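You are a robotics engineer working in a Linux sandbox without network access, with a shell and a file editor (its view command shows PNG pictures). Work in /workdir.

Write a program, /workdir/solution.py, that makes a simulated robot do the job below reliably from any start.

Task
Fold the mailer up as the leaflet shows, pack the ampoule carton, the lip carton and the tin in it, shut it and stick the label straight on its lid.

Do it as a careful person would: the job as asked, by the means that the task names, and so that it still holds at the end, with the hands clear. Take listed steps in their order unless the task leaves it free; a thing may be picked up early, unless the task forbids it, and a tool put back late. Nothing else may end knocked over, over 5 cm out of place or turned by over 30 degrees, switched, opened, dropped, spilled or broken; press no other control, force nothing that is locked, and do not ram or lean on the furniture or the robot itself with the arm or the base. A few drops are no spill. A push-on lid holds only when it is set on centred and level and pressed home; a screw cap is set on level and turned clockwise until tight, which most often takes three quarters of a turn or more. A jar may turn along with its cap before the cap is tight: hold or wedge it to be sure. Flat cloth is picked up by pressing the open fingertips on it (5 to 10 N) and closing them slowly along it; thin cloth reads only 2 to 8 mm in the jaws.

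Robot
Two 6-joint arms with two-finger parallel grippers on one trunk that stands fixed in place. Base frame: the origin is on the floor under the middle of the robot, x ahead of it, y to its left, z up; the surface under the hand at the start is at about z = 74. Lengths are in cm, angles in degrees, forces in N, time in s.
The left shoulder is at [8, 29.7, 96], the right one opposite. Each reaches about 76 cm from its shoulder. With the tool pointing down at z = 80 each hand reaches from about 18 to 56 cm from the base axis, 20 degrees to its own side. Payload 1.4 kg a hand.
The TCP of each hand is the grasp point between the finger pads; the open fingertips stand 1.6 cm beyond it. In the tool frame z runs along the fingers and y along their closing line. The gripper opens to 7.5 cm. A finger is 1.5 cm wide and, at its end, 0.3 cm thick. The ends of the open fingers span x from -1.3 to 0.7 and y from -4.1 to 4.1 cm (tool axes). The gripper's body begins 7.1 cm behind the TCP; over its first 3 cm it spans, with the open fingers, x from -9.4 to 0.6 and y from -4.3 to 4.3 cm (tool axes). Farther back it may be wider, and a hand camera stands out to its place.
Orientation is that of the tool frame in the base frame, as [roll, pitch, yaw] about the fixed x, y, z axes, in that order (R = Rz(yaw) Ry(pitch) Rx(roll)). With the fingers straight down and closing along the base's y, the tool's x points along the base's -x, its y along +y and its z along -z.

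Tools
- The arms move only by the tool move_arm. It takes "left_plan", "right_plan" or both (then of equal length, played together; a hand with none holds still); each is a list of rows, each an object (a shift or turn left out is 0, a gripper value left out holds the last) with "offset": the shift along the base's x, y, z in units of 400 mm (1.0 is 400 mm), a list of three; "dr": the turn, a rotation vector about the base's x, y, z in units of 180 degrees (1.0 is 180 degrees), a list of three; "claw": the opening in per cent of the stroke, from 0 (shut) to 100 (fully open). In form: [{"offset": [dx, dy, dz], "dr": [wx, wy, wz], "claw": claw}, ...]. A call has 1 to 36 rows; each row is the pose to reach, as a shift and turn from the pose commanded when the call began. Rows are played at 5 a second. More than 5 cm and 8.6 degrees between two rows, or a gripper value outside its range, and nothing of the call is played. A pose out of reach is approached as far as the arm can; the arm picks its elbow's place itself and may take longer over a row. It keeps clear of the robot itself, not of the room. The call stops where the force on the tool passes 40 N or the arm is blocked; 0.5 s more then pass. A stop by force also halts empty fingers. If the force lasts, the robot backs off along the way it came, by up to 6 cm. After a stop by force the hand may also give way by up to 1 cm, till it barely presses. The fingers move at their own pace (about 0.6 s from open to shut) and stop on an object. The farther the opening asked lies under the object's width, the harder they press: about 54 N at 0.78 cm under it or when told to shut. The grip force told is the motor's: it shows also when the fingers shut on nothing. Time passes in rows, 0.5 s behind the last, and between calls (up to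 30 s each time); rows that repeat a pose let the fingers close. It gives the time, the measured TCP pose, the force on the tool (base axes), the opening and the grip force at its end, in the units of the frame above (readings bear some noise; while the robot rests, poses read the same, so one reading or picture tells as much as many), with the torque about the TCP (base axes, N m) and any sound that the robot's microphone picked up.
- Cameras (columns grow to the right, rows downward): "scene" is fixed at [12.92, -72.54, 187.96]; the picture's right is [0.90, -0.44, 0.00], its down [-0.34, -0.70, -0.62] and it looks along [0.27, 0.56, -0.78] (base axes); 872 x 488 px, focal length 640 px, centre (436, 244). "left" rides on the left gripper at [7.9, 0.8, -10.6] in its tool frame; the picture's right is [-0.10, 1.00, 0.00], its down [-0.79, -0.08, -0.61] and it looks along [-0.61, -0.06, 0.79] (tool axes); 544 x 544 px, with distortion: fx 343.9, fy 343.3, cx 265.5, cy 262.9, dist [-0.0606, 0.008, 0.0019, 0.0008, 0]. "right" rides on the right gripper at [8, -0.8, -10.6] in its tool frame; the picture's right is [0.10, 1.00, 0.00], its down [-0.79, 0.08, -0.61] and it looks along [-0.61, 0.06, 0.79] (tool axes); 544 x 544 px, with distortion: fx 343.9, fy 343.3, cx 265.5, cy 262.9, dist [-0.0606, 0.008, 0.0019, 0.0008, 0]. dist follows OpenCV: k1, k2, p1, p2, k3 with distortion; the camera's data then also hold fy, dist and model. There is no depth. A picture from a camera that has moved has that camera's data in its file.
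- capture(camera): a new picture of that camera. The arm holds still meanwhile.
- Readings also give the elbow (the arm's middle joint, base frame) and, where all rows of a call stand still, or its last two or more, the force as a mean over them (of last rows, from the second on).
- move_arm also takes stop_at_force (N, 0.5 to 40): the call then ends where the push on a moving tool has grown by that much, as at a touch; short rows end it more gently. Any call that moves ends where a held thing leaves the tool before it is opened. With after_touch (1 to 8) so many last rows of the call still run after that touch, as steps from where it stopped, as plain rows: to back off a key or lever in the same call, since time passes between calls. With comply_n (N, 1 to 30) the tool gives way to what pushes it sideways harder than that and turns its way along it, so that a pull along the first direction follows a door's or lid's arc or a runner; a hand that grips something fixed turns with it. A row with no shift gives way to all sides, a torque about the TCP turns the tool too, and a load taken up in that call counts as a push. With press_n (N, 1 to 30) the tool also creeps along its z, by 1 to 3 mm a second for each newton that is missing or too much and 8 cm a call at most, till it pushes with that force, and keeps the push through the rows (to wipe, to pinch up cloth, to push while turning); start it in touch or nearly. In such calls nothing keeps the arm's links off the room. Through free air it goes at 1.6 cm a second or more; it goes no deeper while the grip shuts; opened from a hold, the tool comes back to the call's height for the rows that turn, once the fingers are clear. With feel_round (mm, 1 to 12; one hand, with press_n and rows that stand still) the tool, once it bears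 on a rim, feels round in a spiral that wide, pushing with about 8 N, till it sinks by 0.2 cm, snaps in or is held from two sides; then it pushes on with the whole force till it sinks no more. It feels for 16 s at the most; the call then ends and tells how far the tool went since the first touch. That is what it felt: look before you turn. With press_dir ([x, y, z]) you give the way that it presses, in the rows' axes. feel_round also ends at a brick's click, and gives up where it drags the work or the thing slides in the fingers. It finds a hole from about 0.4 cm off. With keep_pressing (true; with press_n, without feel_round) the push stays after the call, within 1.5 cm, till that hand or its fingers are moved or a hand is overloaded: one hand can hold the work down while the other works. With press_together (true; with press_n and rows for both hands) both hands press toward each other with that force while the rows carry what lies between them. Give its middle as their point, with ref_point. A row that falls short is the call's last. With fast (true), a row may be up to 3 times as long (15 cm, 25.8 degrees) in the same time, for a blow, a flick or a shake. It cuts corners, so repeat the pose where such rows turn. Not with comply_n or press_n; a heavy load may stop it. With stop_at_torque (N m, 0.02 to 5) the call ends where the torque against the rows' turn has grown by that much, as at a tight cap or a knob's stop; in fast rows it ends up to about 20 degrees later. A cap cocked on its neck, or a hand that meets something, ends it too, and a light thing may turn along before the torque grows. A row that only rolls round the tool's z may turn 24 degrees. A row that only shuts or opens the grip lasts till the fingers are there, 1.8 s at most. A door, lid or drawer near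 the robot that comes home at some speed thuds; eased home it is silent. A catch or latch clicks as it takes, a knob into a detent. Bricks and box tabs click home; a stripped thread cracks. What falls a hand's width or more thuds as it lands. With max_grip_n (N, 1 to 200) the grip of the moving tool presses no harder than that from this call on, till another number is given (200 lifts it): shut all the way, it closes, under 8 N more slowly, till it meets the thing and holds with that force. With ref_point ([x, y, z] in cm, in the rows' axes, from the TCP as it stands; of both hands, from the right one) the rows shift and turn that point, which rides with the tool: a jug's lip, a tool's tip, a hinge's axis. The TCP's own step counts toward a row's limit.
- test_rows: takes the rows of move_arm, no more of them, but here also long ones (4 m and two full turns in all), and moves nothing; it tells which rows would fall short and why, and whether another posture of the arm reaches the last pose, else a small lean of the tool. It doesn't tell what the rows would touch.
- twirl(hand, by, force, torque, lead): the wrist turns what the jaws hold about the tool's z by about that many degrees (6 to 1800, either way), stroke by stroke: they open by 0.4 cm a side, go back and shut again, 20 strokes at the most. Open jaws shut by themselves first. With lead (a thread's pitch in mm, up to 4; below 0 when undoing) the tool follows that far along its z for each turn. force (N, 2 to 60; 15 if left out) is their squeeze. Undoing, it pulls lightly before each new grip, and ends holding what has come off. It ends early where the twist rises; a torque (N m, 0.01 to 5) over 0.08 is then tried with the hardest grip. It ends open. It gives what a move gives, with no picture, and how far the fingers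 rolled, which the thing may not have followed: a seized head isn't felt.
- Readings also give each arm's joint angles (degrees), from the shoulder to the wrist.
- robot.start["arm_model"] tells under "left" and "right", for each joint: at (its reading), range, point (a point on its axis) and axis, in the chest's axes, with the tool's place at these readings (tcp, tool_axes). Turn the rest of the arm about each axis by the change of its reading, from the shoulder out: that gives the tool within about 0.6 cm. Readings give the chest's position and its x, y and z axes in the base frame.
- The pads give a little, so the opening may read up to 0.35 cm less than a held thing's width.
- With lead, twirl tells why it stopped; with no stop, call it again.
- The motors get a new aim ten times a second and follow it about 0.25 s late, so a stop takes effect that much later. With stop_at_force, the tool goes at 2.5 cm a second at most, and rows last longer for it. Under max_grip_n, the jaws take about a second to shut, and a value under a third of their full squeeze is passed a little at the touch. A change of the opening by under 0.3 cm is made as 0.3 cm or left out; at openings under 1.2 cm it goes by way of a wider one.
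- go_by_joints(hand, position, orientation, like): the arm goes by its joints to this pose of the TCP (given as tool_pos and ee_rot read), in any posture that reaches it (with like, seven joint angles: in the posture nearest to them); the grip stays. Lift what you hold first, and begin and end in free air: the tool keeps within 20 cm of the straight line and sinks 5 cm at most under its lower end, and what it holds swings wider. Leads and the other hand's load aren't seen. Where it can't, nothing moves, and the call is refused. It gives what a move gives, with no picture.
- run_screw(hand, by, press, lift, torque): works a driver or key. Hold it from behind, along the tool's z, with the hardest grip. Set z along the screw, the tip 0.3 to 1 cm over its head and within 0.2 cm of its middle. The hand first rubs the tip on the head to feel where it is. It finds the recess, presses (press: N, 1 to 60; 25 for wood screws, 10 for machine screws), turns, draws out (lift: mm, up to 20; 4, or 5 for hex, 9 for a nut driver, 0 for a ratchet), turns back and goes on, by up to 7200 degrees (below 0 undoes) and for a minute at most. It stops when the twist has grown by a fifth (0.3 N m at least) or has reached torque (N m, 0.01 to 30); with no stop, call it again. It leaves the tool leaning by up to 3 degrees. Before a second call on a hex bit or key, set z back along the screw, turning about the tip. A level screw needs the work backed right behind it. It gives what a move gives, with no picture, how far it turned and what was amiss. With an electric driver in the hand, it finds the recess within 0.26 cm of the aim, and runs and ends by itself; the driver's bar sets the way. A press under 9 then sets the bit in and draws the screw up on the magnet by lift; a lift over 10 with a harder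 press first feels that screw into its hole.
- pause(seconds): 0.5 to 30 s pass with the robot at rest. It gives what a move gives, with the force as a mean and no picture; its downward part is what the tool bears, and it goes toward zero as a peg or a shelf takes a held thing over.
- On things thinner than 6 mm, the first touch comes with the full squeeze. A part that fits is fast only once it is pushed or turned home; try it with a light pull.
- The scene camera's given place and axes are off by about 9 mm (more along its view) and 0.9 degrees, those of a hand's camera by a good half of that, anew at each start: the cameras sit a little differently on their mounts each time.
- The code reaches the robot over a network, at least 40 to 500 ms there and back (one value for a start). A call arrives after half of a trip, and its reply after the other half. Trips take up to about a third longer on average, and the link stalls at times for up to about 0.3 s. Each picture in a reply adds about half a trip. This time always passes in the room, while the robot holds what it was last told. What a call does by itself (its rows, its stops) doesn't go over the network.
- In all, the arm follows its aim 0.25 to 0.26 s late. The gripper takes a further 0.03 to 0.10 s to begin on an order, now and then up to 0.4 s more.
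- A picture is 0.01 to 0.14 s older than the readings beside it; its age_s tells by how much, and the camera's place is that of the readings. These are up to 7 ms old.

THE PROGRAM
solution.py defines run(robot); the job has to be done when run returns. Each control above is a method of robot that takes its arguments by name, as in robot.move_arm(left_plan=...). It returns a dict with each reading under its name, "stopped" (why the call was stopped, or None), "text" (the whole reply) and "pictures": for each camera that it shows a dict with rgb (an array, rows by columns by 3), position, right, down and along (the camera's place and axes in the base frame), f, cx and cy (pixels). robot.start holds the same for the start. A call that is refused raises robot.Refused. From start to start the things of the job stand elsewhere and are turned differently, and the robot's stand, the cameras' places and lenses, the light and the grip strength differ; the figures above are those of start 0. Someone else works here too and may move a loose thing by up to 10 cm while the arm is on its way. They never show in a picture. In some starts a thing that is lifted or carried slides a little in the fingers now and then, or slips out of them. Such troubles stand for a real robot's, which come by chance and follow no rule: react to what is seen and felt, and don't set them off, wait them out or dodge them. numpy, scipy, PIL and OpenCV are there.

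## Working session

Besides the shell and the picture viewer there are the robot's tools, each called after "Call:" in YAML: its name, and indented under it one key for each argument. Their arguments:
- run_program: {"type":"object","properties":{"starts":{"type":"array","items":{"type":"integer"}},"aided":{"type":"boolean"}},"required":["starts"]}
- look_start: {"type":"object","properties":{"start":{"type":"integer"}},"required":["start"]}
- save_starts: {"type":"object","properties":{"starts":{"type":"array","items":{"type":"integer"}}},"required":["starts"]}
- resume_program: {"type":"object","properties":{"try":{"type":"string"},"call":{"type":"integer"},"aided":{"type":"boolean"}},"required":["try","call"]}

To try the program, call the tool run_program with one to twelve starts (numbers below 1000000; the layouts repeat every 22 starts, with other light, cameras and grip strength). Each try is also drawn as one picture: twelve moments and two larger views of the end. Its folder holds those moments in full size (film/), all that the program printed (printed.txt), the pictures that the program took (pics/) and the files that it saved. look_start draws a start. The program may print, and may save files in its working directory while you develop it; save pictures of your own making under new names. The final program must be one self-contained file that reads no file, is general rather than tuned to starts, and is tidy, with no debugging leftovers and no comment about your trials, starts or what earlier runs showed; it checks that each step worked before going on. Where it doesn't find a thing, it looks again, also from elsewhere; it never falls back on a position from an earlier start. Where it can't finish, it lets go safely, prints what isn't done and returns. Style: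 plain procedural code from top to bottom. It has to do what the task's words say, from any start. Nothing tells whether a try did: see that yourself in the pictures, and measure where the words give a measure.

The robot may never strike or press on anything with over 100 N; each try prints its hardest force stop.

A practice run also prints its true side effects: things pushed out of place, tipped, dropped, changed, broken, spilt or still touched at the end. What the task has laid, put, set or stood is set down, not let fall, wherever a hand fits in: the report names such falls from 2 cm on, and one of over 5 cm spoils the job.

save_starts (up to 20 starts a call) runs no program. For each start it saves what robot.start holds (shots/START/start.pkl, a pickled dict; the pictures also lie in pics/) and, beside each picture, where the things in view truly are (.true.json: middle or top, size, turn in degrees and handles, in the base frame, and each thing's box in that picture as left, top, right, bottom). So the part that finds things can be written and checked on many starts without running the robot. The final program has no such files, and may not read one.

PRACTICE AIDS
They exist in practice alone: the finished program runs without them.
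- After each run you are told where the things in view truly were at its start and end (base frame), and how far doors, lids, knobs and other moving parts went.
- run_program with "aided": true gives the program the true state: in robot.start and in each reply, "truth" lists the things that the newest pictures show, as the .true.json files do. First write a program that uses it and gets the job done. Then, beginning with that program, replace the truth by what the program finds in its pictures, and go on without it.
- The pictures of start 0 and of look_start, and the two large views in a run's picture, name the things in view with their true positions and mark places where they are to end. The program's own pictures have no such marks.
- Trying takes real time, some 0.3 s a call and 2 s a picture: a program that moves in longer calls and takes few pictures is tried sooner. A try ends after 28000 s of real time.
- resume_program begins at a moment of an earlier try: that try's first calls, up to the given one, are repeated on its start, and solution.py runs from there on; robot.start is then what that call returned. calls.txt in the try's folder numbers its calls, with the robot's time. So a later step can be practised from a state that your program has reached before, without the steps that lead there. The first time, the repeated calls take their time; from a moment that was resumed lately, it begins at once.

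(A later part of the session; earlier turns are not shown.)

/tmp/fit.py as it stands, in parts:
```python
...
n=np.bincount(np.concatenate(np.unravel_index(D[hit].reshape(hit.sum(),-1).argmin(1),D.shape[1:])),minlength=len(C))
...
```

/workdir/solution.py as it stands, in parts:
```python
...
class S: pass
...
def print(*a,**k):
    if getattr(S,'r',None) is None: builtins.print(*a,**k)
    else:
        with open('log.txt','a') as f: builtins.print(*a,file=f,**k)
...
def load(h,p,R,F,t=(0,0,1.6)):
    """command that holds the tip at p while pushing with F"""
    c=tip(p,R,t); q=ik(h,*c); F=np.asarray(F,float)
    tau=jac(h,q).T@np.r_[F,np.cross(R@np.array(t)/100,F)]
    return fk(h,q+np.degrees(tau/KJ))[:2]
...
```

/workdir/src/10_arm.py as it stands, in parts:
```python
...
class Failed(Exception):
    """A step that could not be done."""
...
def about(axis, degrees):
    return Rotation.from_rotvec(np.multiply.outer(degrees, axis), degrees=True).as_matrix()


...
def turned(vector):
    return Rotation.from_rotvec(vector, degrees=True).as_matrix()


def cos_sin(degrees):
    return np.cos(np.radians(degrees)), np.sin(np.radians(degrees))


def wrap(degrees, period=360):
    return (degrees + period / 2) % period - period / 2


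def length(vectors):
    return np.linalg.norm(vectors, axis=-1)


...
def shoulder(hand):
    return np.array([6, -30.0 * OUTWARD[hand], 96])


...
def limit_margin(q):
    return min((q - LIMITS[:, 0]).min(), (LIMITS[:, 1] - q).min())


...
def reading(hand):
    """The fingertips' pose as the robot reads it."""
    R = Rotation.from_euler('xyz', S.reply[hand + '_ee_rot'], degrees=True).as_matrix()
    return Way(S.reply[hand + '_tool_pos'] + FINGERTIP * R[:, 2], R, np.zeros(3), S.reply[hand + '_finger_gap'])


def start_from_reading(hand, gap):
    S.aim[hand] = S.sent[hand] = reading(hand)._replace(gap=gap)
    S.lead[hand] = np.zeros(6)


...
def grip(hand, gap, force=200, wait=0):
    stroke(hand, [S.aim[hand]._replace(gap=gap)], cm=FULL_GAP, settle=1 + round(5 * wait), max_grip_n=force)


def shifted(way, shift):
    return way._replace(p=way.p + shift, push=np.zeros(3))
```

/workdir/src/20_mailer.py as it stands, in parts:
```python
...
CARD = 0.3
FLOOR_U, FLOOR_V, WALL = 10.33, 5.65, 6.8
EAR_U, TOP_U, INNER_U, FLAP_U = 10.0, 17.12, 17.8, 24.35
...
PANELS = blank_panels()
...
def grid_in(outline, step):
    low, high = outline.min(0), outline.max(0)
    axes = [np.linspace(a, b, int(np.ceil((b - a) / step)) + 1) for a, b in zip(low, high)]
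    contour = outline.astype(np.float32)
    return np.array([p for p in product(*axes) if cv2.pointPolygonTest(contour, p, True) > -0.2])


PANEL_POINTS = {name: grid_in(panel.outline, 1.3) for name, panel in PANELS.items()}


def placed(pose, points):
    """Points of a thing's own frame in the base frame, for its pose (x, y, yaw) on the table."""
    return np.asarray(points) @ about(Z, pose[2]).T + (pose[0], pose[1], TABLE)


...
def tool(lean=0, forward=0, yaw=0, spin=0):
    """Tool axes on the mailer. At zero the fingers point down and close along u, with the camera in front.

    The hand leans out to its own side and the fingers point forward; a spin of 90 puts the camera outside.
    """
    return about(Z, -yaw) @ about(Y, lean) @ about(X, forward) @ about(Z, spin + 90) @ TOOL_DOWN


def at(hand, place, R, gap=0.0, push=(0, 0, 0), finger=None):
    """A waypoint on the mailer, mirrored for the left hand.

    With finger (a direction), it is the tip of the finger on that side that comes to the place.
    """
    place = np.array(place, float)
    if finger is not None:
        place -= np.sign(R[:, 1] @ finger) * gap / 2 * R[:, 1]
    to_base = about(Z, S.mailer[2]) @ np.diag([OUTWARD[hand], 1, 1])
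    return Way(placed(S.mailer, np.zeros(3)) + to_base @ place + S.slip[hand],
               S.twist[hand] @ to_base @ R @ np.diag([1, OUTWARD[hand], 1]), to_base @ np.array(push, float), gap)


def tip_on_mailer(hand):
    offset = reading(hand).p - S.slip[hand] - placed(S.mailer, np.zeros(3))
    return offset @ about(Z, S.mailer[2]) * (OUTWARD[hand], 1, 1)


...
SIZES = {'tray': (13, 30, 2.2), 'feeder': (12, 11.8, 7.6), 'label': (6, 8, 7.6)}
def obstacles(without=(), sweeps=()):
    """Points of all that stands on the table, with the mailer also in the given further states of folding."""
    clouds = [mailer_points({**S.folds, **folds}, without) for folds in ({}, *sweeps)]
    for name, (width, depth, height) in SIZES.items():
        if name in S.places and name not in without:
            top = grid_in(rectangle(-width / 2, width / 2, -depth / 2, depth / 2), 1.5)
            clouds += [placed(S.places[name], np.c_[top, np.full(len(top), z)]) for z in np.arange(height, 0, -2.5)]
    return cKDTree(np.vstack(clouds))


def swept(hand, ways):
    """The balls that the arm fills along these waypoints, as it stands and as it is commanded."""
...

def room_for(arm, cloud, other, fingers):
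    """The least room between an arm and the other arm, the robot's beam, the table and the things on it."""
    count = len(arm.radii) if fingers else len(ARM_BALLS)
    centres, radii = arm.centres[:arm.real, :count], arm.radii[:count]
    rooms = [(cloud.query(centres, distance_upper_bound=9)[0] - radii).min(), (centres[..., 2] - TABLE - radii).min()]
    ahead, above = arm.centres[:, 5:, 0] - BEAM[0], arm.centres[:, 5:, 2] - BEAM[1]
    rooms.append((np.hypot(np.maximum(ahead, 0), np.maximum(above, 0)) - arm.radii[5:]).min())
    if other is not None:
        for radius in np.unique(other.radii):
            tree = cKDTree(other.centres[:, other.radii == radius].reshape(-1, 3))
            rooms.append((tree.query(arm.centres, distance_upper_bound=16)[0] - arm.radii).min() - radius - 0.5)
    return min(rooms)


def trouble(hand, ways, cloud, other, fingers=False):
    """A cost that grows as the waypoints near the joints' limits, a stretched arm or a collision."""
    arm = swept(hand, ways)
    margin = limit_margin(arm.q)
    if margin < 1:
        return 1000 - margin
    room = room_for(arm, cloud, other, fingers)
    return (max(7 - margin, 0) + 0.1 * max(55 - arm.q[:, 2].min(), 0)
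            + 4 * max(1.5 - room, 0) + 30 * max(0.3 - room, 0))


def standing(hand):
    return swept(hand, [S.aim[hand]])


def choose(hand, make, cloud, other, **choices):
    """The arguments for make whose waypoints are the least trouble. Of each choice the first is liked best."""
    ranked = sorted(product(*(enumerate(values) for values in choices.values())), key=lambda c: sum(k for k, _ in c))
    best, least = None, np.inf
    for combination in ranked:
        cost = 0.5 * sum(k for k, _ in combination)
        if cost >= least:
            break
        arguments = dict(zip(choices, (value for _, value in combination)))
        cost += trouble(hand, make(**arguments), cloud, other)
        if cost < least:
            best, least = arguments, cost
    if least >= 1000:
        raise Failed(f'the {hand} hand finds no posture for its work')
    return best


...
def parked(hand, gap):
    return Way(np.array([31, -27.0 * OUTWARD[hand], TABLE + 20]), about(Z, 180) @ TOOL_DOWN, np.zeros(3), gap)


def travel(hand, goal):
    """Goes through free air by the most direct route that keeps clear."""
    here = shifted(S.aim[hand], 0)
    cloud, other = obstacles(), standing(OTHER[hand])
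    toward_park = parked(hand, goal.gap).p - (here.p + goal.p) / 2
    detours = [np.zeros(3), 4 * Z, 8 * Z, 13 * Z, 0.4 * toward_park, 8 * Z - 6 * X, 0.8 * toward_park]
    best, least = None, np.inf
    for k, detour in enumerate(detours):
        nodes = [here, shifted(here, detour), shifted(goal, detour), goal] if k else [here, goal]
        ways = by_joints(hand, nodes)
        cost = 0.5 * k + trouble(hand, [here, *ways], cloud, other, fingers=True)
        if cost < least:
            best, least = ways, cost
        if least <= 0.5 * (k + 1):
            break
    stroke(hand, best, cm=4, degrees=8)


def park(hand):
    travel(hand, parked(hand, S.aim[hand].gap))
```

View /workdir/v/a.png

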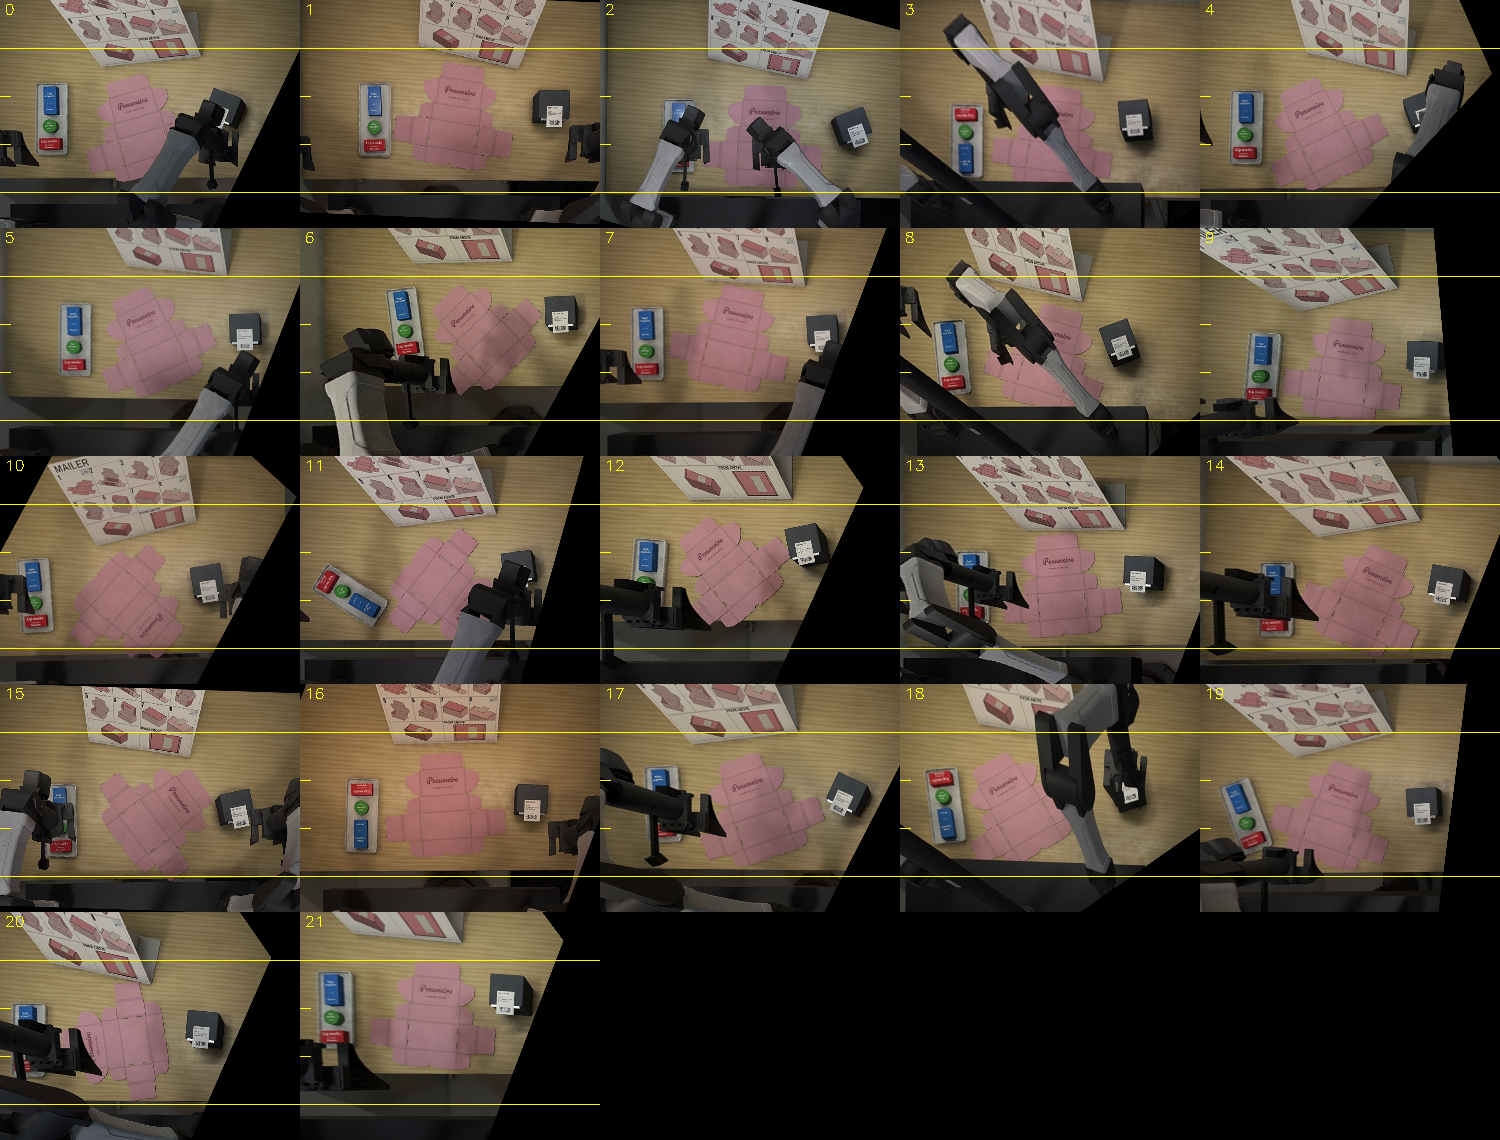

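```bash
cd /workdir && python3 - <<'E'
import re
s=open('src/20_mailer.py').read()
s=s.replace("TABLE + 20]), about(Z, 180) @ TOOL_DOWN,","TABLE + 20]), TOOL_DOWN,")
s=s.replace("""    return cKDTree(np.vstack(clouds))""","""    points = np.vstack([*clouds, shoulder('left') - 50 * X])
    return cKDTree(points[points[:, 2] > TABLE + 0.9])""")
s=s.replace('''def room_for(arm, cloud, other, fingers):
    """The least room between an arm and the other arm, the robot's beam, the table and the things on it."""
    count = len(arm.radii) if fingers else len(ARM_BALLS)
    centres, radii = arm.centres[:arm.real, :count], arm.radii[:count]
    rooms = [(cloud.query(centres, distance_upper_bound=9)[0] - radii).min(), (centres[..., 2] - TABLE - radii).min()]
''','''def room_for(arm, cloud, other):
    """The least room between an arm and the other arm, the robot's beam, the table and the things on it."""
    centres = arm.centres[:arm.real]
    rooms = [(cloud.query(centres, distance_upper_bound=9)[0] - arm.radii).min(),
             (centres[..., 2] - TABLE - arm.radii)[:, :len(ARM_BALLS)].min()]
''')
s=s.replace("def trouble(hand, ways, cloud, other, fingers=False):","def trouble(hand, ways, cloud, other):").replace("room_for(arm, cloud, other, fingers)","room_for(arm, cloud, other)").replace(", cloud, other, fingers=True)",", cloud, other)")
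s=s.replace("def at(hand, place, R, gap=0.0, push=(0, 0, 0), finger=None):","def at(hand, place, R, gap=0.0, push=(0, 0, 0), finger=None, pose=None):")
s=s.replace("""    to_base = about(Z, S.mailer[2]) @ np.diag([OUTWARD[hand], 1, 1])
    return Way(placed(S.mailer, np.zeros(3)) + to_base""","""    pose = S.mailer if pose is None else pose
    to_base = about(Z, pose[2]) @ np.diag([OUTWARD[hand], 1, 1])
    return Way(placed(pose, np.zeros(3)) + to_base""")
s=s.replace('''def tip_on_mailer(hand):''','''def dip(R):
    """How far the lowest corner of the shut fingers lies under the middle of their tips."""
    return 0.5 * abs(R[2, 0]) + 0.3 * abs(R[2, 1])


def tip_on_mailer(hand):''')
open('src/20_mailer.py','w').write(s)
E
cat > src/40_fold.py <<'E'


# ---------------------------------------------------------------- laying the blank straight

def room_round(pose):
    """The room between the flat blank at this pose and the tray or the feeder."""
    points = placed(pose, BLANK_OUTLINE)
    rooms = []
    for name in ('tray', 'feeder'):
        local = (points - placed(S.places[name], np.zeros(3))) @ about(Z, S.places[name][2])
        beyond = np.abs(local[:, :2]) - np.array(SIZES[name][:2]) / 2
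        rooms.append((length(np.maximum(beyond, 0)) + np.minimum(beyond.max(1), 0)).min())
    return rooms


def work_pose(x):
    """The straight pose at this distance that leaves most room beside the side flaps and suits both arms."""
    def cost(y):
        tray, feeder = room_round((x, y, -90))
        return 3 * max(4.5 - tray, 0) + 3 * max(6 - feeder, 0) + 0.25 * abs(y)
    return np.array([x, min(np.arange(-22, 22, 0.5), key=cost), -90])


def next_pose(goal):
    """Where the next drag should take the blank: nearer to the goal, clear of the other things, on the table."""
    turn = wrap(goal[2] - S.mailer[2])
    turn /= np.ceil(max(abs(turn), 1) / 40)

    def cost(pose):
        total = 0.2 * length(pose[:2] - goal[:2])
        for share in (0.35, 0.7, 1):
            on_way = S.mailer + share * (pose - S.mailer)
            ahead = placed(on_way, BLANK_OUTLINE)[:, 0]
            total += sum(max(1.5 - room, 0) for room in room_round(on_way))
            total += max(max(BEAM[0] + 1.5, S.edge - 7) - ahead.min(), 0) + max(ahead.max() - S.edge - 46.5, 0)
        return total
    shifts = np.arange(-10, 10.1, 1.25)
    return min((np.array([goal[0] + dx, goal[1] + dy, S.mailer[2] + turn]) for dx, dy in product(shifts, shifts)), key=cost)


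def drag(target):
    """Both hands press on the card and carry it over the table to the target pose."""
    start = S.mailer.copy()
    poses = [start + share * (target - start) for share in np.linspace(0, 1, 5)]
    spots = np.vstack([[(u, v, CARD) for u, v in product(np.linspace(-8, 8, 7), (-2, 1, 4, 8))],
                       [(u, v, CARD) for u, v in product((-15, -13, 13, 15), (-2, 0, 2))],
                       [(u, v, CARD) for u, v in product((-6, 0, 6), (-9, 15)) if abs(S.folds.get('front wall', 0)) < 5]])
    tracks = np.array([placed(pose, spots) for pose in poses])
    middle = tracks[2].mean(0)
    plans = {}
    for hand in HANDS:
        liked = np.array([min(middle[0] - 2, 42), 0.7 * middle[1] - 9 * OUTWARD[hand], TABLE])
        off_table = np.maximum(S.edge + 3 - tracks[..., 0].min(0), 0)
        track = tracks[:, np.argmin(length(tracks[2] - liked) + 9 * off_table)]

        def make(lean, forward, yaw):
            R = tool(lean, forward, yaw)
            ahead = about(Z, 90) @ (track[-1] - track[0]) * (OUTWARD[hand], 1, 0)
            pull = 2.5 * ahead / max(length(ahead), 1)
            steps = ([(track[0], 9, 0), (track[0], 1.5, 0), (track[0], 0, -8 * Z)]
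                     + [(p, 0, pull - 8 * Z) for p in track[1:]] + [(track[-1], 0, -4 * Z), (track[-1], 0.3, 0), (track[-1], 9, 0)])
            return [at(hand, (0, 0, CARD + dip(R) + z), R, push=push + np.zeros(3), pose=(*p[:2], -90)) for p, z, push in steps]
        other = swept('left', plans['left']) if plans else None
        plans[hand] = make(**choose(hand, make, obstacles(), other, lean=(25, 35, 15), forward=(10, 20, 30, 0), yaw=(0, 20, 40)))
    arrive({hand: ways[0] for hand, ways in plans.items()})
    for part, cm in ((slice(1, 2), 3), (slice(2, 3), 0.7), (slice(3, -1), 1.2), (slice(-1, None), 3)):
        if not move({hand: ways[part] for hand, ways in plans.items()}, cm, settle=0):
            raise Failed('the hands were stopped while they moved the blank')
    S.mailer = target


def arrive(goals):
    """Brings both hands to their goals, the one first that the other is less in the way of."""
    cloud = obstacles()
    costs = {hand: trouble(hand, [goal], cloud, standing(OTHER[hand])) for hand, goal in goals.items()}
    order = sorted(goals, key=costs.get)
    if costs[order[0]] > 6:
        park(order[1])
    for hand in order:
        travel(hand, goals[hand])


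def lay_straight(x):
    for _ in range(9):
        goal = work_pose(x)
        if length(goal[:2] - S.mailer[:2]) < 1.2 and abs(wrap(goal[2] - S.mailer[2])) < 4:
            return
        drag(next_pose(goal))
        find_mailer()
    raise Failed('the blank could not be laid straight')


# ---------------------------------------------------------------- creasing flaps that lie on the table

def hold_down(hand, places, avoid, sweeps=(), force=25):
    """Presses the mailer on the table with the shut fingers, out of the way of the other hand's waypoints."""
    def make(place, lean, forward, yaw):
        R = tool(lean, forward, yaw)
        return [at(hand, (*place, z + CARD + dip(R)), R, push=push)
                for z, push in ((9, (0, 0, 0)), (1.8, (0, 0, 0)), (0.2, (0, 0, 0)), (0, (0, 0, -force)))]
    chosen = choose(hand, make, obstacles(sweeps=sweeps), swept(OTHER[hand], avoid),
                    place=places, lean=(25, 35, 15, 45), forward=(10, 20, 30, 0), yaw=(0, 20, -20, 40))
    arrive({hand: make(**chosen)[0], OTHER[hand]: avoid[0]})
    look(hand)
    ways = make(**chosen)
    stroke(hand, ways[:2], cm=3, settle=0)
    stroke(hand, ways[2:], cm=0.7)


def let_go(hand):
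    here = S.aim[hand]
    stroke(hand, [shifted(here, 0.3 * Z), shifted(here, 8.5 * Z)], cm=2.5, settle=0)


# A flap that lies on the table: a point of its hinge, the way it runs from there and how far.
Flap = namedtuple('Flap', 'hinge runs span')


def round_hinge(flap, angle, radius, behind=0.45, lowest=0.5):
    """The place just behind the flap's outer face at this angle and distance from its hinge."""
    c, s = cos_sin(angle)
    place = flap.hinge + flap.runs * (radius * c + behind * s)
    return place + Z * max(CARD / 2 + radius * s - behind * c, lowest)


def leaning(flap, R, lean):
    return about(np.cross(flap.runs, Z), -lean) @ R


def pry_ways(hand, flap, R, floor=0.0, edge=0.0):
    """The upright finger meets the table beside the flap, pushes on its edge and lifts it by friction."""
    def beside(out, z, inward=0, down=0):
        return at(hand, flap.hinge + flap.runs * (flap.span + 0.3 + out) + z * Z, R, push=-inward * flap.runs - down * Z)
    lift = []
    for angle in np.linspace(0, 48, 4):
        c, s = cos_sin(angle)
        lift.append(at(hand, flap.hinge + flap.runs * (0.3 + edge + flap.span * c) + Z * (floor + 0.3 + flap.span * s), R,
                       push=-7.5 * (c * flap.runs + 0.3 * s * Z)))
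    return SimpleNamespace(over=[beside(1.3, 9), beside(1.3, 3)], touch=[beside(1.3, dip(R) + 0.3), beside(1.3, dip(R), down=6)],
                           push=[beside(1.3, floor, 2, 4), beside(0, floor, 10, 4), beside(0, floor, 7.5, 3)], lift=lift,
                           leave=[beside(0.5, 0.75 * flap.span + 0.5), beside(1.8, 0.6 * flap.span)])


def joined(parts):
    return [way for ways in vars(parts).values() for way in ways]


def pry(hand, flap, R):
    stroke(hand, pry_ways(hand, flap, R).over, cm=3)
    look(hand)
    ways = pry_ways(hand, flap, R)
    stroke(hand, ways.over[1:] + ways.touch, cm=0.8)
    floor = tip_on_mailer(hand)[2]
    stroke(hand, pry_ways(hand, flap, R, floor).push, cm=0.6)
    edge = np.clip((tip_on_mailer(hand) - flap.hinge) @ flap.runs - flap.span - 0.3, -0.8, 0.8)
    ways = pry_ways(hand, flap, R, floor, edge)
    stroke(hand, ways.lift, cm=1.6, settle=0)
    stroke(hand, ways.leave, cm=2)


def scoop_ways(hand, flap, R, leans, radius, top):
    """The leaning finger gets under the raised edge and carries the flap round its hinge to the top angle."""
    def way(angle, distance, push=(0, 0, 0)):
        tilted = leaning(flap, R, np.interp(angle, (0, 70), leans))
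        return at(hand, round_hinge(flap, angle, distance, lowest=dip(tilted) + 0.15), tilted, push=push)
    span = flap.span
    enter = [way(30, span + 3), way(0, span + 1.5), way(0, span - 0.6), way(20, span - 0.9), way(40, span - 1.4)]
    carry = [way(angle, radius) for angle in np.linspace(60, top, 2 + int(top - 60) // 18)]
    if top < 170:
        return SimpleNamespace(enter=enter, carry=carry, leave=[way(top - 25, span), way(top - 40, span + 3)])
    return SimpleNamespace(enter=enter, carry=carry + [way(top + 3, radius, -4 * Z)],
                           leave=[way(150, radius), way(120, radius), way(95, radius + 0.5), way(72, span + 0.5), way(62, span + 4)])


def crease(hand, name, flap, postures, leans, radius, top, hold_places, pressed=0.0):
    """Lifts a flap off the table and folds it to the top angle, while the other hand holds the blank down."""
    cloud = obstacles(without=[name])
    upright = choose(hand, lambda R: joined(pry_ways(hand, flap, R)), cloud, None, R=postures)['R']
    scoop = choose(hand, lambda R, leans: joined(scoop_ways(hand, flap, R, leans, radius, top)), cloud, None, R=postures, leans=leans)
    path = joined(pry_ways(hand, flap, upright)) + joined(scoop_ways(hand, flap, radius=radius, top=top, **scoop))
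    hold_down(OTHER[hand], hold_places, path, [{name: angle} for angle in np.arange(90, top + 1, 40)])
    for _ in range(3):
        pry(hand, flap, upright)
        look(hand)
        if raised(name):
            break
    ways = scoop_ways(hand, flap, radius=radius, top=top, **scoop)
    stroke(hand, ways.enter[:1], cm=3, settle=0)
    stroke(hand, ways.enter[1:] + ways.carry, settle=1 + round(5 * pressed))
    stroke(hand, ways.leave, cm=1.8)
    look(hand)
    let_go(OTHER[hand])


def raised(name):
    return True


def fold_front_wall():
    flap = Flap(np.array([2.5, -FLOOR_V, 0]), -Y, WALL)
    crease('right', 'front wall', flap, [tool(lean, spin=90) for lean in (12, 20, 5)], [(25, 35), (15, 30), (8, 25), (4, 15)],
           4.8, 172, [(0, 3.8), (1, 3.8), (2, 4.2)])


def lift_side_flap(hand):
    flap = Flap(np.array([17.5, 0, 0]), X, FLAP_U - 17.5)
    crease(hand, hand + ' inner wall', flap, [tool(0, forward, yaw) for yaw in (0, 15) for forward in (5, 12, 18)],
           [(45, 45), (35, 40), (25, 35)], 5, 85, [(3, 0), (5, 0)])


def fold_back_ear(hand):
    flap = Flap(np.array([EAR_U, 8.5, 0]), X, 5.1)
    crease(hand, hand + ' back ear', flap, [tool(0, forward, yaw) for yaw in (0, 15, 25) for forward in (8, 15, 22)],
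           [(45, 45), (35, 40), (25, 35)], 3.5, 172, [(3, 4), (5, 3.5)], pressed=1.5)


# ---------------------------------------------------------------- folding flaps that stand

def pinch_fold_ways(hand, hinge, runs, toward, R, radius):
    """One open finger leads a standing flap round its hinge; then both press it flat on the panel it hangs on."""
    def way(angle, gap, distance=radius, behind=0.45):
        c, s = cos_sin(angle)
        return at(hand, hinge + runs * (distance * c + behind * s) + toward * (distance * s - behind * c), R, gap, finger=toward)
    flat = at(hand, hinge - runs * radius + toward * 0.2, R, 1.6)
    return SimpleNamespace(
        carry=[way(angle, 5.5) for angle in (-25, 0, 25, 50, 75, 100, 120, 135)] + [way(150, 3.6), flat],
        leave=[flat, way(150, 3.6), way(130, 5), way(110, 5.5), way(90, 5.5, behind=1.0)])


def fold_front_ear(hand):
    name = hand + ' front ear'

    def make(lean, forward):
        ways = pinch_fold_ways(hand, np.array([EAR_U + 0.6, -FLOOR_V, 2.6]), X, Y, tool(lean, forward, spin=90), 3.8)
        ways.carry[:0] = [shifted(ways.carry[0], 6.5 * Z)]
        ways.leave += [shifted(ways.leave[-1], 6.5 * Z)]
        return ways
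    chosen = choose(hand, lambda **choice: joined(make(**choice)), obstacles(without=[name, 'front wall']), None,
                    lean=(28, 20, 12), forward=(0, 8))
    hold_down(OTHER[hand], [(4, 2), (6, 3)], joined(make(**chosen)), force=15)
    look(hand)
    ways = make(**chosen)
    stroke(hand, ways.carry[:2], cm=2.5, settle=0)
    stroke(hand, ways.carry[2:])
    grip(hand, 0, force=8, wait=1.0)
    stroke(hand, ways.leave)
    look(hand)
    let_go(OTHER[hand])
E
python3 - <<'E'
s=open('/workdir/src/20_mailer.py').read()
s=s.replace('''PANEL_POINTS = {name: grid_in(panel.outline, 1.3) for name, panel in PANELS.items()}
''','''def along_outline(outline, step):
    return np.vstack([np.linspace(a, b, int(np.ceil(length(b - a) / step)), endpoint=False)
                      for a, b in zip(outline, np.roll(outline, -1, 0))])


PANEL_POINTS = {name: grid_in(panel.outline, 1.3) for name, panel in PANELS.items()}
BLANK_OUTLINE = np.pad(np.vstack([along_outline(panel.outline, 3) for panel in PANELS.values()]), ((0, 0), (0, 1)))
''')
open('/workdir/src/20_mailer.py','w').write(s)
E
cat > dev/aid.py <<'E'


# ================================================================ development aids
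import builtins, pickle, json, base64, sys, time
np.set_printoptions(precision=2, suppress=True, linewidth=200)
T = {}
DRY = __name__ == '__main__'
def log(*a):
    if DRY: builtins.print(*a)
    else:
        with open('log.txt', 'a') as f: builtins.print(*a, file=f)
def note(r):
    for t in r.get('truth') or []: T[t['name']] = t
def short(n): return ''.join(w[0] if w not in ('wing', 'top') else w[0].upper() for w in n.split())
def angles(r):
    d = {t['name'].replace('mailer ', ''): t for t in r.get('truth') or []}
    m = d.get('mailer')
    return (f"{m['centre'][0]},{m['centre'][1]},{m['yaw']:.0f} t{m.get('tilt')} " if m else '') + ' '.join(short(n) + ':%.0f' % t['now'] for n, t in sorted(d.items()) if 'now' in t and abs(t['now']) > 1.5)
class Spy:
    def __init__(self, robot): self.r = robot; self.start = robot.start; self.n = 0; self.Refused = robot.Refused; self.looks = []
    def move_arm(self, **kw):
        r = self.r.move_arm(**kw); self.n += 1; note(r)
        extra = [l for l in r['text'].split('\n') if not l.startswith(('left_', 'right_', 'left joints allow', 'right joints allow', 'time_s', 'chest', 'truth', 'stops so'))]
        if extra or r['stopped']: log('   TEXT', r['stopped'], extra)
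        return r
    def capture(self, camera):
        r = self.r.capture(camera=camera); self.n += 1; note(r)
        log(f'#{self.n + BASE} cap {camera[0]}', angles(r))
        self.looks.append(dict(call=self.n + BASE, camera=camera, truth=dict(T), fresh=[t['name'] for t in r.get('truth') or []], state=state(), reply={k: v for k, v in r.items() if k not in ('pictures', 'truth')}))
        if not DRY: pickle.dump(self.looks, open('looks.pkl', 'wb'))
        return r
    def __getattr__(self, k): return getattr(self.r, k)
def state(): return pickle.loads(pickle.dumps({k: (v if k not in ('aim', 'sent') else {h: tuple(w) for h, w in v.items()}) for k, v in vars(S).items() if k not in ('robot', 'reply')}))
def checkpoint(name):
    log(f'== CHECKPOINT {name} call {S.robot.n + BASE} t={S.reply["time_s"]}')
    if not DRY: pickle.dump((S.robot.n + BASE, state(), T), open(f'cp_{name}.pkl', 'wb'))
_move, _choose = move, choose
def move(plans, *a, **k):
    ok = _move(plans, *a, **k)
    f = sys._getframe(1); names = []
    while f and len(names) < 2:
        if f.f_code.co_name not in ('stroke', 'grip'): names.append(f'{f.f_code.co_name}:{f.f_lineno}')
        f = f.f_back
    if VERBOSE and not DRY and (VERBOSE > 1 or not names[0].startswith(('travel', 'let_go')) or not ok):
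        B = about(Z, S.mailer[2])
        for h, w in plans.items():
            f1 = lambda v: ' '.join('%.1f' % x for x in v)
            log(f'#{S.robot.n + BASE} {names[0].split(":")[0]} {h[0]} tip {f1(tip_on_mailer(h))} err {f1((reading(h).p - w[-1].p) @ B * (OUTWARD[h], 1, 1))} F {" ".join("%.0f" % x for x in np.array(S.reply[h + "_ft_force"]) @ B * (OUTWARD[h], 1, 1))} g{S.reply[h + "_finger_gap"]} |', angles(S.reply))
    return ok
def choose(hand, make, cloud, other, **choices):
    t = time.time(); c = _choose(hand, make, cloud, other, **choices); ways = make(**c); arm = swept(hand, ways)
    cost = trouble(hand, ways, cloud, other)
    if DRY or cost > 3:
        log('  choose', sys._getframe(1).f_code.co_name, hand[0], {k: (v if np.ndim(v) < 2 else [i for i, x in enumerate(choices[k]) if x is v][0]) for k, v in c.items()},
            'cost %.1f margin %.0f q3 %.0f room %.1f (%.1fs)' % (cost, limit_margin(arm.q), arm.q[:, 2].min(), room_for(arm, cloud, other), time.time() - t))
    return c
_stroke = stroke
def stroke(hand, ways, *a, **k):
    if sys._getframe(1).f_code.co_name == 'travel':
        arm = swept(hand, [S.aim[hand]._replace(push=np.zeros(3)), *ways]); room = room_for(arm, obstacles(), standing(OTHER[hand]))
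        if room < 0.5: log('  TRAVEL', hand, sys._getframe(2).f_code.co_name, 'room %.1f margin %.0f' % (room, limit_margin(arm.q)))
    return _stroke(hand, ways, *a, **k)
def pose_of(t): return np.array([t['centre'][0], t['centre'][1], t['yaw']])
def from_truth():
    if DRY and hasattr(S, 'mailer'): return
    S.mailer = pose_of(T['mailer'])
    S.folds.update({n[7:]: t['now'] for n, t in T.items() if 'now' in t and n.startswith('mailer ')})
    for a, b in (('tray', 'goods tray'), ('feeder', 'label feeder'), ('label', 'label')):
        if b in T: S.places[a] = pose_of(T[b])
    if 'feeder' not in S.places: S.places['feeder'] = np.r_[placed(S.places['label'], (0, 4.3, 0))[:2], S.places['label'][2]]
    if 'tray' not in S.places: S.places['tray'] = np.array([T['tin']['centre'][0] + 3.2, T['tin']['centre'][1], -90])
    S.edge = S.places['label'][0] - 21.5
class Dry:
    Refused = RuntimeError
    def __init__(self, start):
        self.start = pickle.load(open(f'/workdir/shots/{start}/start.pkl', 'rb')); self.time = 0; self.pics = 0
        self.start['truth'] = sum((json.load(open(f'/workdir/shots/{start}/pics/000_{c}.true.json'))['things'] for c in ('scene', 'left', 'right')), [])
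        self.s = {k: v for k, v in self.start.items() if k != 'truth'}; self.s['text'] = ''
    def move_arm(self, **kw):
        for h in HANDS:
            for r in kw.get(h + '_plan', [])[-1:]:
                self.s[h + '_tool_pos'] = np.array(self.s[h + '_tool_pos']) + 40 * np.array(r['offset'])
                self.s[h + '_ee_rot'] = Rotation.from_matrix(turned(180 * np.array(r['dr'])) @ Rotation.from_euler('xyz', self.s[h + '_ee_rot'], degrees=True).as_matrix()).as_euler('xyz', degrees=True)
                self.s[h + '_finger_gap'] = r['claw'] * 0.075; n = len(kw[h + '_plan'])
        self.s['time_s'] = round(self.s['time_s'] + 0.8 + 0.2 * n, 1)
        return dict(self.s)
    def capture(self, camera): return dict(self.s)
def begin(robot):
    global BASE
    S.robot = Spy(robot); S.reply = robot.start; note(robot.start)
    S.aim, S.sent, S.lead, S.folds, S.places = {}, {}, {}, {}, {}
    S.slip, S.twist = {h: np.zeros(3) for h in HANDS}, {h: np.eye(3) for h in HANDS}
    for h in HANDS: start_from_reading(h, robot.start[h + '_finger_gap'])
    if RESUME and not DRY:
        BASE, st, t = pickle.loads(base64.b64decode(RESUME)); T.update(t); note(robot.start)
        for k, v in st.items(): setattr(S, k, v if k not in ('aim', 'sent') else {h: Way(*w) for h, w in v.items()})
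BASE, VERBOSE, RESUME = 0, 1, None
E
cat > dev/truthlook.py <<'E'
def look(hand):
    S.robot.capture(camera=hand); from_truth()
def find_mailer():
    S.robot.capture(camera='scene'); from_truth()
if DRY:
    def tip_on_mailer(hand): return (S.aim[hand].p - placed(S.mailer, np.zeros(3))) @ about(Z, S.mailer[2]) * (OUTWARD[hand], 1, 1)
E
cat > dev/t1.py <<'E'
def expect(**k):
    if DRY: S.folds.update({a.replace('_', ' '): b for a, b in k.items()})
def run(robot):
    begin(robot); from_truth()
    lay_straight(max(S.edge + 14.5, 36.5)); checkpoint('straight')
    fold_front_wall(); expect(front_wall=92); checkpoint('front')
    fold_front_ear('right'); expect(right_front_ear=98)
    fold_front_ear('left'); expect(left_front_ear=98); checkpoint('frontears')
    if S.mailer[0] > max(S.edge + 7, 40) + 2: lay_straight(max(S.edge + 7, 40))
    for h in ('right', 'left'):
        lift_side_flap(h); expect(**{h + ' inner wall': 15, h + ' wall top': 15, h + ' outer wall': 8})
        fold_back_ear(h); expect(**{h + ' back ear': 98})
    checkpoint('flat')
E
cat > dev/mk <<'E'
#!/usr/bin/env python3
"""mk TEST [-r cp.pkl] [-d starts...] [-u]: builds solution.py from src + dev aids, and dry-runs it"""
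import sys,glob,base64,subprocess,os
os.chdir('/workdir'); a=sys.argv[1:]
parts=sorted(glob.glob('src/*.py'))+['dev/aid.py']+([] if '-u' in a else ['dev/truthlook.py'])+[a[0]]
s=''.join(open(p).read() for p in parts)
if '-r' in a: s+='RESUME = %r\n'%base64.b64encode(open(a[a.index('-r')+1],'rb').read())
s+='''if DRY:
    run(Dry(int(sys.argv[1]))); print('dry ok', S.reply['time_s'], 's', S.robot.n, 'calls', len(S.robot.looks), 'looks')
'''
open('solution.py','w').write(s); compile(s,'solution.py','exec')
if '-d' in a:
    for k in a[a.index('-d')+1:]:
        if not k.isdigit(): break
        r=subprocess.run(['python3','solution.py',k],capture_output=True,text=True)
        print('--- start',k); print('\n'.join(l for l in r.stdout.split('\n') if l and ' cap ' not in l)); print(r.stderr[-900:])
E
chmod +x dev/mk; time dev/mk dev/t1.py -d 1
```

```text
--- start 1
  choose drag l {'lean': 25, 'forward': 10, 'yaw': 0} cost 0.0 margin 61 q3 104 room 6.9 (0.0s)
  choose drag r {'lean': 25, 'forward': 10, 'yaw': 0} cost 0.0 margin 57 q3 109 room 6.9 (0.0s)
   TEXT None ['']
   TEXT None ['']
   TEXT None ['']
   TEXT None ['']
   TEXT None ['']
   TEXT None ['']
== CHECKPOINT straight call 7 t=14.0
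  choose crease r {'R': 0} cost 0.0 margin 42 q3 121 room 4.6 (0.0s)
  choose crease r {'R': 0, 'leans': (8, 25)} cost 0.0 margin 34 q3 128 room 1.9 (0.0s)
  choose hold_down l {'place': (2, 4.2), 'lean': 35, 'forward': 10, 'yaw': -20} cost 0.0 margin 44 q3 66 room 1.6 (0.4s)
   TEXT None ['']
   TEXT None ['']
   TEXT None ['']
   TEXT None ['']
   TEXT None ['']
   TEXT None ['']
   TEXT None ['']
   TEXT None ['']
   TEXT None ['']
   TEXT None ['']
   TEXT None ['']
   TEXT None ['']
   TEXT None ['']
== CHECKPOINT front call 24 t=47.4
  choose fold_front_ear r {'lean': 28, 'forward': 0} cost 0.0 margin 32 q3 122 room 7.9 (0.0s)
  choose hold_down l {'place': (4, 2), 'lean': 25, 'forward': 10, 'yaw': 0} cost 0.0 margin 57 q3 88 room 2.8 (0.0s)
   TEXT None ['']
   TEXT None ['']
   TEXT None ['']
   TEXT None ['']
   TEXT None ['']
   TEXT None ['']
   TEXT None ['']
   TEXT None ['']
   TEXT None ['']
  choose fold_front_ear l {'lean': 28, 'forward': 0} cost 0.0 margin 42 q3 111 room 5.7 (0.0s)
  choose hold_down r {'place': (4, 2), 'lean': 25, 'forward': 10, 'yaw': 0} cost 0.0 margin 58 q3 104 room 1.6 (0.0s)
   TEXT None ['']
   TEXT None ['']
   TEXT None ['']
   TEXT None ['']
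   TEXT None ['']
   TEXT None ['']
   TEXT None ['']
   TEXT None ['']
   TEXT None ['']
== CHECKPOINT frontears call 48 t=95.8
  choose crease r {'R': 0} cost 0.0 margin 42 q3 104 room 1.8 (0.0s)
  choose crease r {'R': 2, 'leans': (25, 35)} cost 3.9 margin 51 q3 117 room 0.5 (0.0s)
  choose hold_down l {'place': (3, 0), 'lean': 25, 'forward': 10, 'yaw': -20} cost 0.0 margin 47 q3 79 room 2.0 (0.0s)
   TEXT None ['']
   TEXT None ['']
   TEXT None ['']
   TEXT None ['']
   TEXT None ['']
   TEXT None ['']
   TEXT None ['']
   TEXT None ['']
   TEXT None ['']
   TEXT None ['']
   TEXT None ['']
   TEXT None ['']
   TEXT None ['']
  choose crease r {'R': 0} cost 0.0 margin 35 q3 78 room 2.3 (0.0s)
  choose crease r {'R': 0, 'leans': (35, 40)} cost 0.0 margin 44 q3 84 room 2.0 (0.0s)
  choose hold_down l {'place': (3, 4), 'lean': 25, 'forward': 10, 'yaw': 0} cost 0.0 margin 53 q3 79 room 1.8 (0.0s)
   TEXT None ['']
   TEXT None ['']
   TEXT None ['']
   TEXT None ['']
   TEXT None ['']
   TEXT None ['']
   TEXT None ['']
   TEXT None ['']
   TEXT None ['']
   TEXT None ['']
   TEXT None ['']
   TEXT None ['']
   TEXT None ['']
  choose crease l {'R': 0} cost 0.0 margin 41 q3 99 room 1.7 (0.0s)
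  choose crease l {'R': 0, 'leans': (25, 35)} cost 2.4 margin 55 q3 109 room 0.9 (0.0s)
  choose hold_down r {'place': (3, 0), 'lean': 25, 'forward': 10, 'yaw': -20} cost 0.0 margin 48 q3 97 room 2.0 (0.0s)
   TEXT None ['']
   TEXT None ['']
   TEXT None ['']
   TEXT None ['']
   TEXT None ['']
   TEXT None ['']
   TEXT None ['']
   TEXT None ['']
   TEXT None ['']
   TEXT None ['']
   TEXT None ['']
   TEXT None ['']
   TEXT None ['']
  choose crease l {'R': 0} cost 0.0 margin 27 q3 59 room 2.3 (0.0s)
  choose crease l {'R': 0, 'leans': (35, 40)} cost 0.0 margin 52 q3 83 room 2.0 (0.0s)
  choose hold_down r {'place': (3, 4), 'lean': 25, 'forward': 10, 'yaw': 0} cost 0.0 margin 55 q3 97 room 1.8 (0.0s)
   TEXT None ['']
   TEXT None ['']
   TEXT None ['']
   TEXT None ['']
   TEXT None ['']
   TEXT None ['']
   TEXT None ['']
   TEXT None ['']
   TEXT None ['']
   TEXT None ['']
   TEXT None ['']
   TEXT None ['']
   TEXT None ['']
== CHECKPOINT flat call 116 t=215.6
dry ok 215.6 s 116 calls 27 looks

real	0m1.623s
user	0m1.655s
sys	0m0.072s
```

```bash
cd /workdir && sed -i "s/extra = \[l for l in r\['text'\].split('\\\\n') if not l/extra = [l for l in r['text'].split('\\\\n') if l and not l/" dev/aid.py && dev/mk dev/t1.py -d 1 | grep -c TEXT; cat > dev/lg <<'E'
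#!/bin/bash
# lg [run-number-or-dir] [grep pattern]
cd /workdir; if [ -z "$1" ] || [ "$1" = - ]; then d=$(ls -d runs/* | tail -1); else d=$(ls -d runs/$1* | tail -1); fi; echo $d; grep -E "${2:-.}" $d/log.txt | cut -c1-200; cat $d/printed.txt | tail -8
E
```

```text
0
```

Call:
run_program:
  starts: [1]
  aided: true

```text
start 1: the program crashed; ended at 78 s after 63 calls; force stops 0; side effects: none; picture: runs/023_start1/film.png
truly, at the start (base frame, cm): mailer middle [40.7, -3.7, 74.1], turned -99.0 degrees; ampoule carton middle [54.5, 28.5, 75.2], turned -88.0 degrees; mailer inside top [41.1, -3.8, 74.3], turned -99.0 degrees; lip carton middle [36.5, 28.5, 75.2], turned -88.0 degrees; tin middle [43.8, 28.5, 75.2], turned -90.0 degrees; label middle [47.0, -42.6, 81.5], turned -90.0 degrees; label feeder middle [51.3, -42.6, 77.7], turned -90.0 degrees; mailer right inner wall middle [37.5, -24.7, 74.1], turned to 0.0 degrees (shut 90.0, open 0.0); mailer right wall top middle [38.1, -21.0, 74.1], turned to 0.0 degrees (shut 90.0, open 0.0); goods tray middle [47.0, 28.5, 74.6], turned -90.0 degrees; mailer right outer wall middle [38.7, -17.3, 74.1], turned to -0.0 degrees (shut 90.0, open 0.0); mailer right front ear middle [30.0, -14.8, 74.1], turned to -0.0 degrees (shut 90.0, open 0.0); mailer right back ear middle [47.6, -17.4, 74.1], turned to 0.0 degrees (shut 90.0, open 0.0); mailer left inner wall middle [43.9, 17.2, 74.1], turned to 0.0 degrees (shut 90.0, open 0.0); mailer left front ear middle [33.8, 10.0, 74.1], turned to -0.0 degrees (shut 90.0, open 0.0); mailer left wall top middle [43.4, 13.6, 74.1], turned to 0.0 degrees (shut 90.0, open 0.0)
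truly, at the end (base frame, cm): mailer middle [40.5, -5.8, 74.2], turned -94.0 degrees; ampoule carton middle [54.5, 28.5, 75.2], turned -88.0 degrees; mailer inside top [40.9, -5.9, 74.3], turned -94.0 degrees; lip carton middle [36.5, 28.5, 75.2], turned -88.0 degrees; tin middle [43.8, 28.5, 75.2], turned -90.0 degrees; label middle [47.0, -42.6, 81.5], turned -90.0 degrees; mailer left outer wall middle [41.3, 7.9, 74.1], turned to -0.0 degrees (shut 90.0, open 0.0); mailer right outer wall middle [39.6, -19.6, 74.2], turned to 0.0 degrees (shut 90.0, open 0.0); mailer left wall top middle [41.5, 11.6, 74.2], turned to 0.6 degrees (shut 90.0, open 0.0); mailer left front ear middle [32.3, 7.2, 74.2], turned to 0.0 degrees (shut 90.0, open 0.0); mailer left inner wall middle [41.8, 15.3, 74.2], turned to -0.0 degrees (shut 90.0, open 0.0); mailer right wall top middle [39.4, -23.3, 74.2], turned to -0.0 degrees (shut 90.0, open 0.0); mailer right back ear middle [48.6, -18.9, 74.2], turned to 0.1 degrees (shut 90.0, open 0.0); mailer right front ear middle [30.8, -17.8, 74.2], turned to 0.0 degrees (shut 90.0, open 0.0); mailer left back ear middle [50.1, 6.1, 74.2], turned to 0.0 degrees (shut 90.0, open 0.0); mailer right inner wall middle [39.2, -27.0, 74.2], turned to -0.0 degrees (shut 90.0, open 0.0)
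truly, parts that move: mailer right inner wall turns from 90 (shut) to 0 (open) degrees: 0 at the start, 0 to 0 on the way, -0 at the end; mailer right wall top turns from 90 (shut) to 0 (open) degrees: 0 at the start, 0 to 0 on the way, -0 at the end; mailer right outer wall turns from 90 (shut) to 0 (open) degrees: -0 at the start, -0 to -0 on the way, 0 at the end; mailer right front ear turns from 90 (shut) to 0 (open) degrees: -0 at the start, -0 to -0 on the way, 0 at the end; mailer right back ear turns from 90 (shut) to 0 (open) degrees: 0 at the start, 0 to 0.1 on the way, 0.1 at the end; mailer left inner wall turns from 90 (shut) to 0 (open) degrees: 0 at the start, 0 to 0 on the way, -0 at the end; mailer left front ear turns from 90 (shut) to 0 (open) degrees: -0 at the start, -0 to -0 on the way, 0 at the end; mailer left wall top turns from 90 (shut) to 0 (open) degrees: 0 at the start, 0 to 0.6 on the way, 0.6 at the end
Traceback (most recent call last):
  File "solution.py", line 820, in run
    lay_straight(max(S.edge + 14.5, 36.5)); checkpoint('straight')
    ~~~~~~~~~~~~^^^^^^^^^^^^^^^^^^^^^^^^^^
  File "solution.py", line 554, in lay_straight
    raise Failed('the blank could not be laid straight')
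<run_path>.Failed: the blank could not be laid straight
```

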